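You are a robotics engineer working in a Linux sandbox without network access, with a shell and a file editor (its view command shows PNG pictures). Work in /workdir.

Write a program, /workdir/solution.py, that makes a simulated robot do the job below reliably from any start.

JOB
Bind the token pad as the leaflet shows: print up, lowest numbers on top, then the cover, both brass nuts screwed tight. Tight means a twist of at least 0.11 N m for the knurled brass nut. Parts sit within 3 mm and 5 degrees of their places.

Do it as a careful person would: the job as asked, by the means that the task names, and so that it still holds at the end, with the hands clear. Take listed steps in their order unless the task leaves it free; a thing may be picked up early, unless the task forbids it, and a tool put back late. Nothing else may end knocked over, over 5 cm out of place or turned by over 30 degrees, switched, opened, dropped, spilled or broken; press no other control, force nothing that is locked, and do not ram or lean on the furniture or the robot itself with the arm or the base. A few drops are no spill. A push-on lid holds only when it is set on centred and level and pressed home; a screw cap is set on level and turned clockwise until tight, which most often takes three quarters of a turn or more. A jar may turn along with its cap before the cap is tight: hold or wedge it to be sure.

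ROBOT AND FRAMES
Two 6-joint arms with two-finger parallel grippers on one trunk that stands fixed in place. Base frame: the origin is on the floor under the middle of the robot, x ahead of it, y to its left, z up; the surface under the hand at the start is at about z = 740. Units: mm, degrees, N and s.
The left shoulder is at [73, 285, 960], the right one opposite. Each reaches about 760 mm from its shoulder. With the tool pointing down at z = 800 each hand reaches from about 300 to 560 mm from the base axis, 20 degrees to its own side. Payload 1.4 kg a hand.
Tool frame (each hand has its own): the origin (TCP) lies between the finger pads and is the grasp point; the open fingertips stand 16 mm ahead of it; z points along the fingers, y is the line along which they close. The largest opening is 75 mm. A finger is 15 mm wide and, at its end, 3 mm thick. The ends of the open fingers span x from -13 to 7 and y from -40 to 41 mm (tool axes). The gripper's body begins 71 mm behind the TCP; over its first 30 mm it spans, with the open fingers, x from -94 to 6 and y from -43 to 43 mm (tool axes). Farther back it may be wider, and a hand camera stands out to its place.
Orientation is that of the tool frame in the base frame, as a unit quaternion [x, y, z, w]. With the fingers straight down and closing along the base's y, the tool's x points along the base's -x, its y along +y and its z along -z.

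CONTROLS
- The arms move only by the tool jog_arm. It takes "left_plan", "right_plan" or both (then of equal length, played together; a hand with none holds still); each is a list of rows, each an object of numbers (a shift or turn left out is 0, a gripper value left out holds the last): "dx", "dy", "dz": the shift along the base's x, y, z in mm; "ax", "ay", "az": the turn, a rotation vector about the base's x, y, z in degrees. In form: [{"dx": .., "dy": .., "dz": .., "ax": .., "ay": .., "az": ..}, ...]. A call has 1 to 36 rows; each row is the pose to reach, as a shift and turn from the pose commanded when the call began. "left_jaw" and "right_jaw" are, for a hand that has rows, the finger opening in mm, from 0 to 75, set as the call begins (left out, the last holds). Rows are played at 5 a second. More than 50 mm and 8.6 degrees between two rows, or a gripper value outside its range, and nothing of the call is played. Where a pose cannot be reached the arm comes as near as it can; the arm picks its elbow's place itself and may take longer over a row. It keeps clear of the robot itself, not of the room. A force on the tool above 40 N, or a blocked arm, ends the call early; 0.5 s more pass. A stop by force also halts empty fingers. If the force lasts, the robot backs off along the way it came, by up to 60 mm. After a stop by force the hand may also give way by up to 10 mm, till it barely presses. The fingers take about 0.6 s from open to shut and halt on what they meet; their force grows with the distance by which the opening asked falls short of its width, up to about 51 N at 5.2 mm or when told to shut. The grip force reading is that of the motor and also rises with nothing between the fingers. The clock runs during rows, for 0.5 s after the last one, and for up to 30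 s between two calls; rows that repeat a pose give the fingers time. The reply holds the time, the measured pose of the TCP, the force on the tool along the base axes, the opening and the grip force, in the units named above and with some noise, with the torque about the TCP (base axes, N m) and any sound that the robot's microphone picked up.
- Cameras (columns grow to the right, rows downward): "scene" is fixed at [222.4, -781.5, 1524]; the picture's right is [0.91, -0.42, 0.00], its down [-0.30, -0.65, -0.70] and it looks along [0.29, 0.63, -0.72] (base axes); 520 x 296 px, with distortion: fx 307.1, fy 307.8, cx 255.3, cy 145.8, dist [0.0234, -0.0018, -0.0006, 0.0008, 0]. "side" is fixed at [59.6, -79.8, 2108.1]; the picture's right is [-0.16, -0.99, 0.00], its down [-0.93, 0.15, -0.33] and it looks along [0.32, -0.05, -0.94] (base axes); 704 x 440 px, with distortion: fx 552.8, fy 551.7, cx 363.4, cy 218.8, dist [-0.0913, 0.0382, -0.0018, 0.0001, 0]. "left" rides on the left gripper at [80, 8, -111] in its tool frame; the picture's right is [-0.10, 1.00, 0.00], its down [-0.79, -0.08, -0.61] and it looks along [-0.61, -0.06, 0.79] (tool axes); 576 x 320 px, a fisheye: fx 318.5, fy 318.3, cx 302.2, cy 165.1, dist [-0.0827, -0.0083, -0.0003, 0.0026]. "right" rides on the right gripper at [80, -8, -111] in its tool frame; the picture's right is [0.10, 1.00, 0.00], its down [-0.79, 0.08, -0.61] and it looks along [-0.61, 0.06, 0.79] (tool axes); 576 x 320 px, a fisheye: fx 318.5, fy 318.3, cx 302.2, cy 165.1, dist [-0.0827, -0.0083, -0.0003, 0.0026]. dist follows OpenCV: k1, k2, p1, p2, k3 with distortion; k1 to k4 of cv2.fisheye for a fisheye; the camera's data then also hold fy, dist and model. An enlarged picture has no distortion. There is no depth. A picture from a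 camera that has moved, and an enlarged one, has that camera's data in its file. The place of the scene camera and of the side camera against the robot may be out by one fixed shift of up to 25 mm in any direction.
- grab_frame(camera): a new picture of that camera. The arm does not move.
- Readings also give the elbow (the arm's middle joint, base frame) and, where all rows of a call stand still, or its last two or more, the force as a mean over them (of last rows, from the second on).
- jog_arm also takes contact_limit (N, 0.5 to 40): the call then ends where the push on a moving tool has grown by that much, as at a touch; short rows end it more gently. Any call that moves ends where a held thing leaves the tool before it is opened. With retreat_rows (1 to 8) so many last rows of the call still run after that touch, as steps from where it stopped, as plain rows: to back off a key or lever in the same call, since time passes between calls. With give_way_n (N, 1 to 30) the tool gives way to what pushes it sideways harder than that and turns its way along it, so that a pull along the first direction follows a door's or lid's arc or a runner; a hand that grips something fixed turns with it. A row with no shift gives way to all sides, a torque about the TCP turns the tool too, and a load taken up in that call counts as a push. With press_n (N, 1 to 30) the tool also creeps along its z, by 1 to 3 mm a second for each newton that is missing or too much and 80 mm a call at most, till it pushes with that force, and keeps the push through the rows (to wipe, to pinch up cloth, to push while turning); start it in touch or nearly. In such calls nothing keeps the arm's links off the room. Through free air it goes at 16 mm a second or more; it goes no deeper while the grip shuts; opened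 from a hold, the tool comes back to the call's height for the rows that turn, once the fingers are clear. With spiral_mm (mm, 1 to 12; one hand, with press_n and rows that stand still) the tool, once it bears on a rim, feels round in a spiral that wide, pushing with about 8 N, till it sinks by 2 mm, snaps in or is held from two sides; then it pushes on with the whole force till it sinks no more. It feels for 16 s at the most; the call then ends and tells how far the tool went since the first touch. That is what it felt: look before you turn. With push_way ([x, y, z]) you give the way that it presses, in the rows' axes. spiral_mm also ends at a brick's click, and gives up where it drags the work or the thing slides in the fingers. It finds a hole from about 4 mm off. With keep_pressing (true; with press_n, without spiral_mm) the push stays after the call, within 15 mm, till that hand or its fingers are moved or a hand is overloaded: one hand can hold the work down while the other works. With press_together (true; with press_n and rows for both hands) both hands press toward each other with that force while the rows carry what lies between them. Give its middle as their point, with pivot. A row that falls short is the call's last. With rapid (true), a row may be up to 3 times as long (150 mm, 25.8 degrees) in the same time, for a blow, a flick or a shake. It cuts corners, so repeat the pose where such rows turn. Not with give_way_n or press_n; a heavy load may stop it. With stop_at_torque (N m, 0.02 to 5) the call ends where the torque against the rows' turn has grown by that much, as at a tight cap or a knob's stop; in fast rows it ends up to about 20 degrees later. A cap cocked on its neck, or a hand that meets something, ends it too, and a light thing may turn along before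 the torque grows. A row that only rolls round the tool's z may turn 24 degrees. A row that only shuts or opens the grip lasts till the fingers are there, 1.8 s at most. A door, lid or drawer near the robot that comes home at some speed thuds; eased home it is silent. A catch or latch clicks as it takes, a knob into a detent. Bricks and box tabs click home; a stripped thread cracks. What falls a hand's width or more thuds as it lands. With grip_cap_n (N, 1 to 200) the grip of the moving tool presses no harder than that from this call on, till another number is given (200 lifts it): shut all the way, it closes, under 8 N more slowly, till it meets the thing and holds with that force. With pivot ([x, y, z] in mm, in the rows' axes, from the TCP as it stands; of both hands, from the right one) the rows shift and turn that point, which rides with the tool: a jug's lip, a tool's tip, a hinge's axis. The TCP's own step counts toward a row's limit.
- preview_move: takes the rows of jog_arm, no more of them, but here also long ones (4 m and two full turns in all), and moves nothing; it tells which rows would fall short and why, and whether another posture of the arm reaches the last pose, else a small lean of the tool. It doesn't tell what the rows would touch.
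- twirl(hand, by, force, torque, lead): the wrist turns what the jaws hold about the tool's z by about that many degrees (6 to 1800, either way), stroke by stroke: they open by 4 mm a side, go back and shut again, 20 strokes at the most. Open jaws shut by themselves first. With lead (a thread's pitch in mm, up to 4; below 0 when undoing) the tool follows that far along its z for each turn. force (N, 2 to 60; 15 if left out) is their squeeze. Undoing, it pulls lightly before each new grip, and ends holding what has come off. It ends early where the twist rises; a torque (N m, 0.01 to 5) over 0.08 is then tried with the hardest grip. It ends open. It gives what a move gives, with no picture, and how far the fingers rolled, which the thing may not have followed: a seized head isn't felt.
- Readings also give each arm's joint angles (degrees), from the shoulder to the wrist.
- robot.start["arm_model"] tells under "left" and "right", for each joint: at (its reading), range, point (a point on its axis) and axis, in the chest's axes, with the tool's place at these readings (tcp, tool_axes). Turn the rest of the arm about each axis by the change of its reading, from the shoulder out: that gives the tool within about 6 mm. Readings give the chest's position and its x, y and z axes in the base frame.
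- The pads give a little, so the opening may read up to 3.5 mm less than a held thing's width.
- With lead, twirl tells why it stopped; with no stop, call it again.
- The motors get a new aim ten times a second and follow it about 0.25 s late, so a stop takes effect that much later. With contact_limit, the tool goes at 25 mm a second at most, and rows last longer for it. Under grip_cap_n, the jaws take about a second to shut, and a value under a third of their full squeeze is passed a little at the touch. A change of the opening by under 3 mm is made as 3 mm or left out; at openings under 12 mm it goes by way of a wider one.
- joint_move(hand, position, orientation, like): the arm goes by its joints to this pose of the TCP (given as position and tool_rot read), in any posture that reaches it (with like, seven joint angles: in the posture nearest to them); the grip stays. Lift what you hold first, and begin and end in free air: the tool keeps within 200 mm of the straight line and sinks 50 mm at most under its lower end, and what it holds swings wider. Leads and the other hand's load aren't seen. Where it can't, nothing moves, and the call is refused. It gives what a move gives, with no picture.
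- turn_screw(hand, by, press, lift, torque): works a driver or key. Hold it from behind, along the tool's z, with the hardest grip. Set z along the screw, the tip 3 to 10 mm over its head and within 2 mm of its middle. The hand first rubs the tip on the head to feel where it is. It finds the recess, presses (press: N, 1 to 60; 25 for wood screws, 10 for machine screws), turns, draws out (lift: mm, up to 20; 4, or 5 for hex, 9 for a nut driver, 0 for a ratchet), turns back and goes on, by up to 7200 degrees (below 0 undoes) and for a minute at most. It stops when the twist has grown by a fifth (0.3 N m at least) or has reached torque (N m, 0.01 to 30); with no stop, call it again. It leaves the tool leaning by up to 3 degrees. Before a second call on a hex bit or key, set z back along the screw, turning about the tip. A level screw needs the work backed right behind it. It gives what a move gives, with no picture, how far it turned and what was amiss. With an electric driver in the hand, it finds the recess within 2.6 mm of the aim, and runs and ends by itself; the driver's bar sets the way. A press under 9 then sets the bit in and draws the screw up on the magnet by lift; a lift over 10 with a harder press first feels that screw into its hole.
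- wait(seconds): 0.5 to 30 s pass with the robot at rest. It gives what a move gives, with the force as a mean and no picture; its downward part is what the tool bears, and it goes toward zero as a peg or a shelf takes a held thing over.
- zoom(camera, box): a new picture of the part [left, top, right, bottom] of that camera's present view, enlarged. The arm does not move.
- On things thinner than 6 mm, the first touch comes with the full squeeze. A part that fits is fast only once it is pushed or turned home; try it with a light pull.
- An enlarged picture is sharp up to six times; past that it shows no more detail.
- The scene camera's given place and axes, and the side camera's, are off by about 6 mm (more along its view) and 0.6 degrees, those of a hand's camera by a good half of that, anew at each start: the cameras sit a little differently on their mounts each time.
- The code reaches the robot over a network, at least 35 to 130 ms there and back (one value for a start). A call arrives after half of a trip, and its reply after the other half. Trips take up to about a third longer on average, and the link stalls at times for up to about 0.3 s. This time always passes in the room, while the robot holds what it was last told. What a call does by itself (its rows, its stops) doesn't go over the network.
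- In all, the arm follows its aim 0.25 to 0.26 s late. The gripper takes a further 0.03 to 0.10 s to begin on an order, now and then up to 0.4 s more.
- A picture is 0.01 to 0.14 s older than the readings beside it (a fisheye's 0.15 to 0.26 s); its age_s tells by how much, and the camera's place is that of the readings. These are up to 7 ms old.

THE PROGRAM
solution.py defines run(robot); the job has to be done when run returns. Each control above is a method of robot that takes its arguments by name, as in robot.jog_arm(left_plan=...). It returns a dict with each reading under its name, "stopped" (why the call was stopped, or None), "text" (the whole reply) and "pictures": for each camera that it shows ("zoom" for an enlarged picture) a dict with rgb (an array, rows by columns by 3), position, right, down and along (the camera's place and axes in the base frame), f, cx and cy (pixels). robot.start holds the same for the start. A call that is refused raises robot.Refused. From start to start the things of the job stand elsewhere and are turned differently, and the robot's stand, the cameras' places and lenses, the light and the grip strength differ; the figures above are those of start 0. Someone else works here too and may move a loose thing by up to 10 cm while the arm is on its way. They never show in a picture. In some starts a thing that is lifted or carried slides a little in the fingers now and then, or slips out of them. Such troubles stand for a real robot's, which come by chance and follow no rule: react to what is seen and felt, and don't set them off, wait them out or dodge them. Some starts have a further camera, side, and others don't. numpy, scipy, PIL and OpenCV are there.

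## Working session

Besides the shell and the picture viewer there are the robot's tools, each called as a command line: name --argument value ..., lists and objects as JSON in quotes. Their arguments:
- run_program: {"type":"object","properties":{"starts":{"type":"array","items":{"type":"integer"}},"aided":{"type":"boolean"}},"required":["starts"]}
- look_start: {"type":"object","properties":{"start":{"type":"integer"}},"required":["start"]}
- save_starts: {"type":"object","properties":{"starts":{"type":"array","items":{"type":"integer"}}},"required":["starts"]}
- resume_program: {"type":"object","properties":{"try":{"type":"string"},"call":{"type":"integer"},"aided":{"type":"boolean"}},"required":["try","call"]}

Start 0 reads:
time: 0.0
left_position: [272.6, 20.5, 954.1]
left_tool_rot: [0.003, 1.0, 0.001, 0.003]
left_wrist_force: [1.0, 0.0, -0.4]
left_moment: [0.0, 0.01, 0.01]
left_width: 75.0
left_grip_force: 0.0
left_joint angles: [47.6, 23.9, 0.0, 81.4, 74.6, 90.3, 47.3]
left_elbow: [146.2, 205.9, 1200.9]
right_position: [289.8, -267.5, 980.5]
right_tool_rot: [0.001, 1.0, 0.002, -0.001]
right_wrist_force: [-0.1, -0.3, 0.5]
right_moment: [0.02, -0.01, 0.02]
right_width: 75.0
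right_grip_force: 0.1
right_joint angles: [6.6, 0.8, 0.0, 103.7, 75.5, 89.8, 6.7]
right_elbow: [82.9, -297.0, 1224.2]
chest position: [0.0, 0.0, 959.8]
chest axes: [[1.0, 0.0, 0.0], [0.0, 1.0, 0.0], [0.0, 0.0, 1.0]]
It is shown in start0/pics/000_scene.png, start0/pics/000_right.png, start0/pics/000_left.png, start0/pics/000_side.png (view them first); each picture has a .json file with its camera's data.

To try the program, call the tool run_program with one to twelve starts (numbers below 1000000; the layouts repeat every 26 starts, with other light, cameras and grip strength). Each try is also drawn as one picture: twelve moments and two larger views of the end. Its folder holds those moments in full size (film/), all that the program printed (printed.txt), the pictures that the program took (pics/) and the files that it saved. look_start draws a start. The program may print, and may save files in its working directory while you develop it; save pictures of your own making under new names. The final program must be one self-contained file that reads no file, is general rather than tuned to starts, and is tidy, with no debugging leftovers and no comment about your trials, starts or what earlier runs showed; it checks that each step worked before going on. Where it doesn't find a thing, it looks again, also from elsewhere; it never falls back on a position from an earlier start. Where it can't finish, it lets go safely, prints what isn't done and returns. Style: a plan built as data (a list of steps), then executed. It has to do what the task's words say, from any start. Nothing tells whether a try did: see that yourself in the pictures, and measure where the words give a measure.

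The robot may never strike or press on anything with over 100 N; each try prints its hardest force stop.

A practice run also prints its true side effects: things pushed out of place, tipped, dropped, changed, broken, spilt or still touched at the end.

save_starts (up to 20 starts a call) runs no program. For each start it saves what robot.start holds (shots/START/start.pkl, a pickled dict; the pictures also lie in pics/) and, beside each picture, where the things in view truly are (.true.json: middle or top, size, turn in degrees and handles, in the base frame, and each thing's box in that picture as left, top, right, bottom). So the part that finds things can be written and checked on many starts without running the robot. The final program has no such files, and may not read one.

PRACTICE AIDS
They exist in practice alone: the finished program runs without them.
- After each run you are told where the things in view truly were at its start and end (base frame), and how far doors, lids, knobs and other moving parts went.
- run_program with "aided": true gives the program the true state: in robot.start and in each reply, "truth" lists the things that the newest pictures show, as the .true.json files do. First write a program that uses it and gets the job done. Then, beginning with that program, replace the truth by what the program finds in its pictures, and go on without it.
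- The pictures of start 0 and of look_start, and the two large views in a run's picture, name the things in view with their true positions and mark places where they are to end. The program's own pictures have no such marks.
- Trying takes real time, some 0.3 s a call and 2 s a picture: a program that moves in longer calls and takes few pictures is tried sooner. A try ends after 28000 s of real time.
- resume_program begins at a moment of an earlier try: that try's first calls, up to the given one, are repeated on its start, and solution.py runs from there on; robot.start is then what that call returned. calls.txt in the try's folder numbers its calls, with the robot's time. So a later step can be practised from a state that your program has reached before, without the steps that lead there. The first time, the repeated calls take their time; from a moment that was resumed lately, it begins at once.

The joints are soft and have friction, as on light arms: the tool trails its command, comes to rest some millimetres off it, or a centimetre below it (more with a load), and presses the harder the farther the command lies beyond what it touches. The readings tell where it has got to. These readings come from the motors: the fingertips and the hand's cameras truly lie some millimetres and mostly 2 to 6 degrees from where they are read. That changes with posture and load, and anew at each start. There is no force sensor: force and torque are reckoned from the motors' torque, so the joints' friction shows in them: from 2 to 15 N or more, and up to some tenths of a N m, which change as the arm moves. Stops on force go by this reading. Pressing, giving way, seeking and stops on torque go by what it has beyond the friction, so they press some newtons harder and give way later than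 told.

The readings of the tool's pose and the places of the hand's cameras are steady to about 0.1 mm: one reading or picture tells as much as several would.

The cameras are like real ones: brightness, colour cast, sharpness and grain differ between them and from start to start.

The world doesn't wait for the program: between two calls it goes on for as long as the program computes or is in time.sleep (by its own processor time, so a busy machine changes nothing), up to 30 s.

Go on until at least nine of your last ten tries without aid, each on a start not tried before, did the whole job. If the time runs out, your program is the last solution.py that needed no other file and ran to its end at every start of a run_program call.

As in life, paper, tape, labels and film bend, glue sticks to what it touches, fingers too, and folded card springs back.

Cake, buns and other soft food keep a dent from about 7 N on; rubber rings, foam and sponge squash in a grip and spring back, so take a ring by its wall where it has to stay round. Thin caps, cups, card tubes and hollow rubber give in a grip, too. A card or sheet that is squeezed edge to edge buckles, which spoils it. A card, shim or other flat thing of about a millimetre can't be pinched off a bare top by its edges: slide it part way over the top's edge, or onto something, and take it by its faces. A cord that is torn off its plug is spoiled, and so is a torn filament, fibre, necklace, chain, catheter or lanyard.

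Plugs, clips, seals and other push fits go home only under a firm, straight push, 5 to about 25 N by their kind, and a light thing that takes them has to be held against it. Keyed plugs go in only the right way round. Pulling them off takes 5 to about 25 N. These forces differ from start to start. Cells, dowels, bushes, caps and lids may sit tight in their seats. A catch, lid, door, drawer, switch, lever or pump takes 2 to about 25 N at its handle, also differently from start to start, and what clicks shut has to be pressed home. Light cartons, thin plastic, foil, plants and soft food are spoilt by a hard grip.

```bash
cd /workdir; ls -laR . | head -50; cat start0/pics/*.json
```

```text
.:
total 16
drwxr-xr-x  4 agent agent 4096 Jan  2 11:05 .
drwxr-xr-x 22 root  root  4096 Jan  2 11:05 ..
drwxr-xr-x  2 agent agent 4096 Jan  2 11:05 pics
drwxr-xr-x  3 agent agent 4096 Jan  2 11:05 start0

./pics:
total 8
drwxr-xr-x 2 agent agent 4096 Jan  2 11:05 .
drwxr-xr-x 4 agent agent 4096 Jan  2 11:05 ..

./start0:
total 12
drwxr-xr-x 3 agent agent 4096 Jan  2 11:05 .
drwxr-xr-x 4 agent agent 4096 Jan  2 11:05 ..
drwxr-xr-x 2 agent agent 4096 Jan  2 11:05 pics

./start0/pics:
total 1204
drwxr-xr-x 2 agent agent   4096 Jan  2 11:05 .
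drwxr-xr-x 3 agent agent   4096 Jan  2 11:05 ..
-rw-r--r-- 1 agent agent    274 Jan  1  1970 000_left.json
-rw-r--r-- 1 agent agent 273096 Jan  1  1970 000_left.png
-rw-r--r-- 1 agent agent    269 Jan  1  1970 000_right.json
-rw-r--r-- 1 agent agent 255376 Jan  1  1970 000_right.png
-rw-r--r-- 1 agent agent    276 Jan  1  1970 000_scene.json
-rw-r--r-- 1 agent agent 243705 Jan  1  1970 000_scene.png
-rw-r--r-- 1 agent agent    275 Jan  1  1970 000_side.json
-rw-r--r-- 1 agent agent 428127 Jan  1  1970 000_side.png
{"position": [190.8, 30.4, 1066.2], "right": [0.1019, 0.9948, 0.0021], "down": [0.7826, -0.0814, 0.6173], "along": [0.6142, -0.0613, -0.7868], "f": 318.5, "cx": 302.2, "cy": 165.1, "fy": 318.3, "dist": [-0.0827, -0.0083, -0.0003, 0.0026], "model": "fisheye", "age_s": 0.187}{"position": [209.1, -277.2, 1090.7], "right": [-0.097, 0.9953, 0.0034], "down": [0.7865, 0.0746, 0.6132], "along": [0.61, 0.062, -0.79], "f": 318.5, "cx": 302.2, "cy": 165.1, "fy": 318.3, "dist": [-0.0827, -0.0083, -0.0003, 0.0026], "model": "fisheye", "age_s": 0.207}{"position": [222.4, -781.5, 1524.0], "right": [0.9088, -0.4173, 0.0], "down": [-0.2986, -0.6502, -0.6987], "along": [0.2916, 0.6349, -0.7154], "f": 307.1, "cx": 255.3, "cy": 145.8, "fy": 307.8, "dist": [0.0234, -0.0018, -0.0006, 0.0008, 0], "model": "radial", "age_s": 0.086}{"position": [59.6, -79.8, 2108.1], "right": [-0.1621, -0.9868, 0.0], "down": [-0.9321, 0.1531, -0.3284], "along": [0.3241, -0.0532, -0.9445], "f": 552.8, "cx": 363.4, "cy": 218.8, "fy": 551.7, "dist": [-0.0913, 0.0382, -0.0018, 0.0001, 0], "model": "radial", "age_s": 0.072}
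```

View /workdir/start0/pics/000_scene.png

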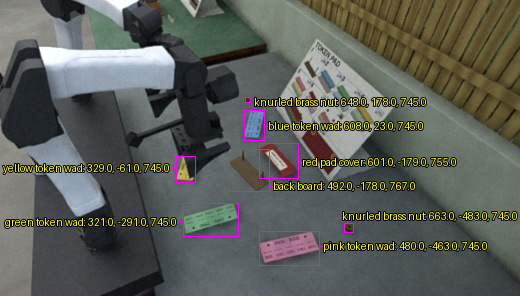

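View /workdir/start0/pics/000_right.png

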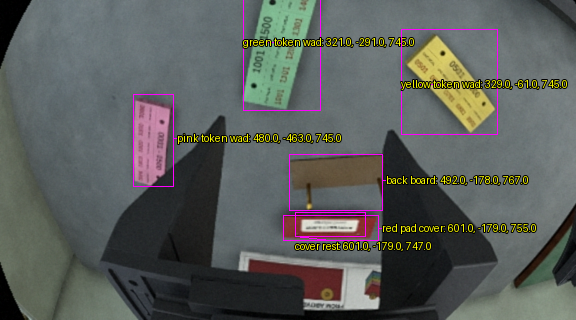

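View /workdir/start0/pics/000_left.png

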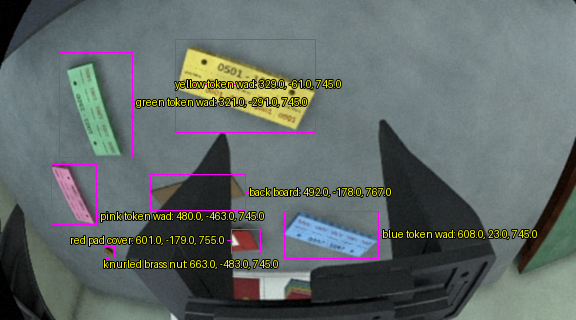

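View /workdir/start0/pics/000_side.png

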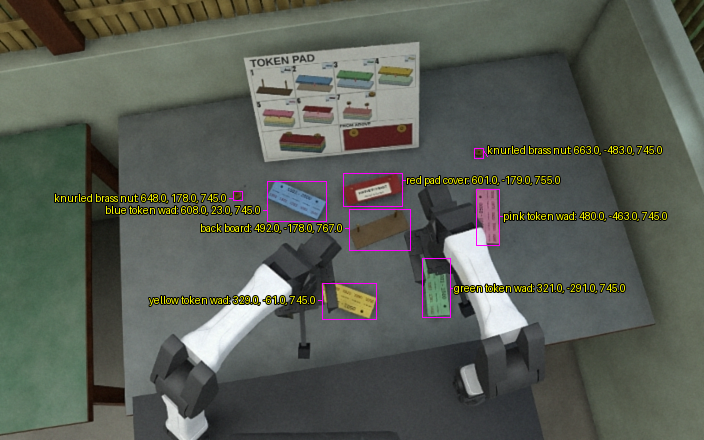

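save_starts --starts '[0,1,2,3,4,5,6,7,8,9,10,11,12,13,14,15,16,17,18,19]'

```text
shots/0: start.pkl, pics/000_scene.true.json, pics/000_right.true.json, pics/000_left.true.json, pics/000_side.true.json
shots/1: start.pkl, pics/000_scene.true.json, pics/000_right.true.json, pics/000_left.true.json, pics/000_side.true.json
shots/2: start.pkl, pics/000_scene.true.json, pics/000_right.true.json, pics/000_left.true.json, pics/000_side.true.json
shots/3: start.pkl, pics/000_scene.true.json, pics/000_right.true.json, pics/000_left.true.json, pics/000_side.true.json
shots/4: start.pkl, pics/000_scene.true.json, pics/000_right.true.json, pics/000_left.true.json, pics/000_side.true.json
shots/5: start.pkl, pics/000_scene.true.json, pics/000_right.true.json, pics/000_left.true.json, pics/000_side.true.json
shots/6: start.pkl, pics/000_scene.true.json, pics/000_right.true.json, pics/000_left.true.json, pics/000_side.true.json
shots/7: start.pkl, pics/000_scene.true.json, pics/000_right.true.json, pics/000_left.true.json, pics/000_side.true.json
shots/8: start.pkl, pics/000_scene.true.json, pics/000_right.true.json, pics/000_left.true.json, pics/000_side.true.json
shots/9: start.pkl, pics/000_scene.true.json, pics/000_right.true.json, pics/000_left.true.json, pics/000_side.true.json
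shots/10: start.pkl, pics/000_scene.true.json, pics/000_right.true.json, pics/000_left.true.json, pics/000_side.true.json
shots/11: start.pkl, pics/000_scene.true.json, pics/000_right.true.json, pics/000_left.true.json, pics/000_side.true.json
shots/12: start.pkl, pics/000_scene.true.json, pics/000_right.true.json, pics/000_left.true.json, pics/000_side.true.json
shots/13: start.pkl, pics/000_scene.true.json, pics/000_right.true.json, pics/000_left.true.json, pics/000_side.true.json
shots/14: start.pkl, pics/000_scene.true.json, pics/000_right.true.json, pics/000_left.true.json, pics/000_side.true.json
shots/15: start.pkl, pics/000_scene.true.json, pics/000_right.true.json, pics/000_left.true.json, pics/000_side.true.json
shots/16: start.pkl, pics/000_scene.true.json, pics/000_right.true.json, pics/000_left.true.json, pics/000_side.true.json
shots/17: start.pkl, pics/000_scene.true.json, pics/000_right.true.json, pics/000_left.true.json, pics/000_side.true.json
shots/18: start.pkl, pics/000_scene.true.json, pics/000_right.true.json, pics/000_left.true.json, pics/000_side.true.json
shots/19: start.pkl, pics/000_scene.true.json, pics/000_right.true.json, pics/000_left.true.json, pics/000_side.true.json
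```

```bash
cd /workdir; nproc; free -g; python3 -c "import cv2, numpy, scipy, sys; print(cv2.__version__, numpy.__version__, scipy.__version__, sys.version)"; pip list 2>/dev/null
```

```text
2
               total        used        free      shared  buff/cache   available
Mem:               3           0           3           0           0           3
Swap:              0           0           0
4.12.0 2.3.5 1.16.1 3.13.15 (main, Aug  5 2026, 12:25:43) [GCC 15.3.0]
```

save_starts --starts '[20,21,22,23,24,25,26,27]'

```text
shots/20: start.pkl, pics/000_scene.true.json, pics/000_right.true.json, pics/000_left.true.json, pics/000_side.true.json
shots/21: start.pkl, pics/000_scene.true.json, pics/000_right.true.json, pics/000_left.true.json, pics/000_side.true.json
shots/22: start.pkl, pics/000_scene.true.json, pics/000_right.true.json, pics/000_left.true.json, pics/000_side.true.json
shots/23: start.pkl, pics/000_scene.true.json, pics/000_right.true.json, pics/000_left.true.json, pics/000_side.true.json
shots/24: start.pkl, pics/000_scene.true.json, pics/000_right.true.json, pics/000_left.true.json, pics/000_side.true.json
shots/25: start.pkl, pics/000_scene.true.json, pics/000_right.true.json, pics/000_left.true.json, pics/000_side.true.json
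shots/26: start.pkl, pics/000_scene.true.json, pics/000_right.true.json, pics/000_left.true.json, pics/000_side.true.json
shots/27: start.pkl, pics/000_scene.true.json, pics/000_right.true.json, pics/000_left.true.json, pics/000_side.true.json
```

```bash
cd /workdir; ls -R shots/0 pics | head -40; cat shots/0/pics/000_side.true.json; python3 -c "
import pickle
d=pickle.load(open('shots/0/start.pkl','rb'))
for k,v in d.items():
    if k!='pictures': print(k, v)
for k,v in d['pictures'].items():
    print(k, {a:(b if a!='rgb' else b.shape) for a,b in v.items()})
"
```

```text
pics:

shots/0:
pics
start.pkl

shots/0/pics:
000_left.json
000_left.png
000_left.true.json
000_right.json
000_right.png
000_right.true.json
000_scene.json
000_scene.png
000_scene.true.json
000_side.json
000_side.png
000_side.true.json
{"time_s": 0.0, "things": [{"name": "back board", "centre": [492.0, -178.0, 767.0], "size": [150.0, 54.0, 55.0], "yaw": -77.0, "tilt": 0, "foot_top_z": [740.0, 795.0], "box": [349, 209, 410, 250]}, {"name": "blue token wad", "centre": [608.0, 23.0, 745.0], "size": [150.0, 54.0, 10.0], "yaw": -124.0, "tilt": 0, "foot_top_z": [740.0, 750.0], "box": [267, 181, 326, 221]}, {"name": "green token wad", "centre": [321.0, -291.0, 745.0], "size": [150.0, 54.0, 10.0], "yaw": 174.0, "tilt": 0, "foot_top_z": [740.0, 750.0], "box": [422, 258, 450, 317]}, {"name": "yellow token wad", "centre": [329.0, -61.0, 745.0], "size": [150.0, 54.0, 10.0], "yaw": 60.0, "tilt": 0, "foot_top_z": [740.0, 750.0], "box": [322, 283, 376, 319]}, {"name": "pink token wad", "centre": [480.0, -463.0, 745.0], "size": [150.0, 54.0, 10.0], "yaw": -11.0, "tilt": 0, "foot_top_z": [740.0, 750.0], "box": [476, 189, 499, 245]}, {"name": "red pad cover", "centre": [601.0, -179.0, 755.0], "size": [150.0, 54.0, 3.0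], "yaw": -84.0, "tilt": 0, "foot_top_z": [754.0, 757.0], "box": [343, 173, 402, 206]}, {"name": "knurled brass nut", "centre": [648.0, 178.0, 745.0], "size": [22.0, 22.0, 11.0], "yaw": -53.0, "tilt": 0, "foot_top_z": [740.0, 751.0], "box": [233, 191, 242, 200]}, {"name": "knurled brass nut", "centre": [663.0, -483.0, 745.0], "size": [22.0, 22.0, 11.0], "yaw": 33.0, "tilt": 0, "foot_top_z": [740.0, 751.0], "box": [474, 148, 483, 158]}, {"name": "cover rest", "centre": [601.0, -179.0, 747.0], "size": [112.0, 40.0, 14.0], "yaw": -84.0, "tilt": 0, "foot_top_z": [740.0, 754.0]}]}stopped None
text time: 0.0
left_position: [272.6, 20.5, 954.1]
left_tool_rot: [0.003, 1.0, 0.001, 0.003]
left_wrist_force: [1.0, 0.0, -0.4]
left_moment: [0.0, 0.01, 0.01]
left_width: 75.0
left_grip_force: 0.0
left_joint angles: [47.6, 23.9, 0.0, 81.4, 74.6, 90.3, 47.3]
left_elbow: [146.2, 205.9, 1200.9]
right_position: [289.8, -267.5, 980.5]
right_tool_rot: [0.001, 1.0, 0.002, -0.001]
right_wrist_force: [-0.1, -0.3, 0.5]
right_moment: [0.02, -0.01, 0.02]
right_width: 75.0
right_grip_force: 0.1
right_joint angles: [6.6, 0.8, 0.0, 103.7, 75.5, 89.8, 6.7]
right_elbow: [82.9, -297.0, 1224.2]
chest position: [0.0, 0.0, 959.8]
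chest axes: [[1.0, 0.0, 0.0], [0.0, 1.0, 0.0], [0.0, 0.0, 1.0]]
time 0.0
left_position [272.6, 20.5, 954.1]
left_tool_rot [0.003, 1.0, 0.001, 0.003]
left_wrist_force [1.0, 0.0, -0.4]
left_moment [0.0, 0.01, 0.01]
left_width 75.0
left_grip_force 0.0
left_joint angles [47.6, 23.9, 0.0, 81.4, 74.6, 90.3, 47.3]
left_elbow [146.2, 205.9, 1200.9]
right_position [289.8, -267.5, 980.5]
right_tool_rot [0.001, 1.0, 0.002, -0.001]
right_wrist_force [-0.1, -0.3, 0.5]
right_moment [0.02, -0.01, 0.02]
right_width 75.0
right_grip_force 0.1
right_joint angles [6.6, 0.8, 0.0, 103.7, 75.5, 89.8, 6.7]
right_elbow [82.9, -297.0, 1224.2]
chest position [0.0, 0.0, 959.8]
chest axes [[1.0, 0.0, 0.0], [0.0, 1.0, 0.0], [0.0, 0.0, 1.0]]
arm_model {'left': {'at': [47.57, 23.89, 0.0, 81.41, 74.62, 90.28, 47.31], 'range': [[-148.0, 173.0], [-88.0, 118.0], [0.0, 0.0], [2.0, 175.0], [-88.0, 88.0], [2.0, 178.0], [-118.0, 118.0]], 'point': [[60.0, 300.0, -40.9], [73.5, 285.2, 0.0], [73.5, 285.2, 0.0], [145.6, 206.3, 241.4], [315.7, 20.2, 234.6], [342.5, -9.0, 160.7], [316.0, 20.2, 125.3]], 'axis': [[0.0, 0.0, -1.0], [0.738, 0.6747, 0.0], [0.0, 0.0, 0.0], [0.738, 0.6747, 0.0], [0.738, 0.6747, 0.0], [0.6747, -0.7381, 0.0015], [-0.0046, -0.0023, 1.0]], 'slides': [False, False, False, False, False, False, False], 'tcp': [272.6, 20.7, -5.9], 'tool_axes': [[-1.0, 0.0045, -0.0046], [0.0045, 1.0, 0.0023], [0.0046, 0.0023, -1.0]]}, 'right': {'at': [6.6, 0.77, 0.0, 103.71, 75.55, 89.76, 6.66], 'range': [[-148.0, 173.0], [-88.0, 118.0], [0.0, 0.0], [2.0, 175.0], [-88.0, 88.0], [2.0, 178.0], [-118.0, 118.0]], 'point': [[60.0, -300.0, -40.9], [79.9, -297.7, 0.0], [79.9, -297.7, 0.0], [83.4, -297.3, 264.0], [333.9, -268.3, 260.8], [373.1, -263.7, 186.8], [333.8, -268.1, 151.5]], 'axis': [[0.0, 0.0, 1.0], [-0.115, 0.9934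, 0.0], [0.0, 0.0, 0.0], [-0.115, 0.9934, 0.0], [-0.115, 0.9934, 0.0], [-0.9934, -0.115, 0.0005], [-0.0009, 0.0041, -1.0]], 'slides': [False, False, False, False, False, False, False], 'tcp': [289.7, -267.6, 20.6], 'tool_axes': [[-1.0, 0.0009, 0.001], [0.0009, 1.0, 0.0041], [-0.0009, 0.0041, -1.0]]}}
scene {'position': array([ 222.4, -781.5, 1524. ]), 'right': array([ 0.9088, -0.4173,  0.    ]), 'down': array([-0.2986, -0.6502, -0.6987]), 'along': array([ 0.2916,  0.6349, -0.7154]), 'f': 307.1, 'cx': 255.3, 'cy': 145.8, 'fy': 307.8, 'dist': array([ 0.0234, -0.0018, -0.0006,  0.0008,  0.    ]), 'model': 'radial', 'age_s': 0.086, 'rgb': (296, 520, 3)}
right {'position': array([ 209.1, -277.2, 1090.7]), 'right': array([-0.097 ,  0.9953,  0.0034]), 'down': array([0.7865, 0.0746, 0.6132]), 'along': array([ 0.61 ,  0.062, -0.79 ]), 'f': 318.5, 'cx': 302.2, 'cy': 165.1, 'fy': 318.3, 'dist': array([-0.0827, -0.0083, -0.0003,  0.0026]), 'model': 'fisheye', 'age_s': 0.207, 'rgb': (320, 576, 3)}
left {'position': array([ 190.8,   30.4, 1066.2]), 'right': array([0.1019, 0.9948, 0.0021]), 'down': array([ 0.7826, -0.0814,  0.6173]), 'along': array([ 0.6142, -0.0613, -0.7868]), 'f': 318.5, 'cx': 302.2, 'cy': 165.1, 'fy': 318.3, 'dist': array([-0.0827, -0.0083, -0.0003,  0.0026]), 'model': 'fisheye', 'age_s': 0.187, 'rgb': (320, 576, 3)}
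side {'position': array([  59.6,  -79.8, 2108.1]), 'right': array([-0.1621, -0.9868,  0.    ]), 'down': array([-0.9321,  0.1531, -0.3284]), 'along': array([ 0.3241, -0.0532, -0.9445]), 'f': 552.8, 'cx': 363.4, 'cy': 218.8, 'fy': 551.7, 'dist': array([-0.0913,  0.0382, -0.0018,  0.0001,  0.    ]), 'model': 'radial', 'age_s': 0.072, 'rgb': (440, 704, 3)}
```

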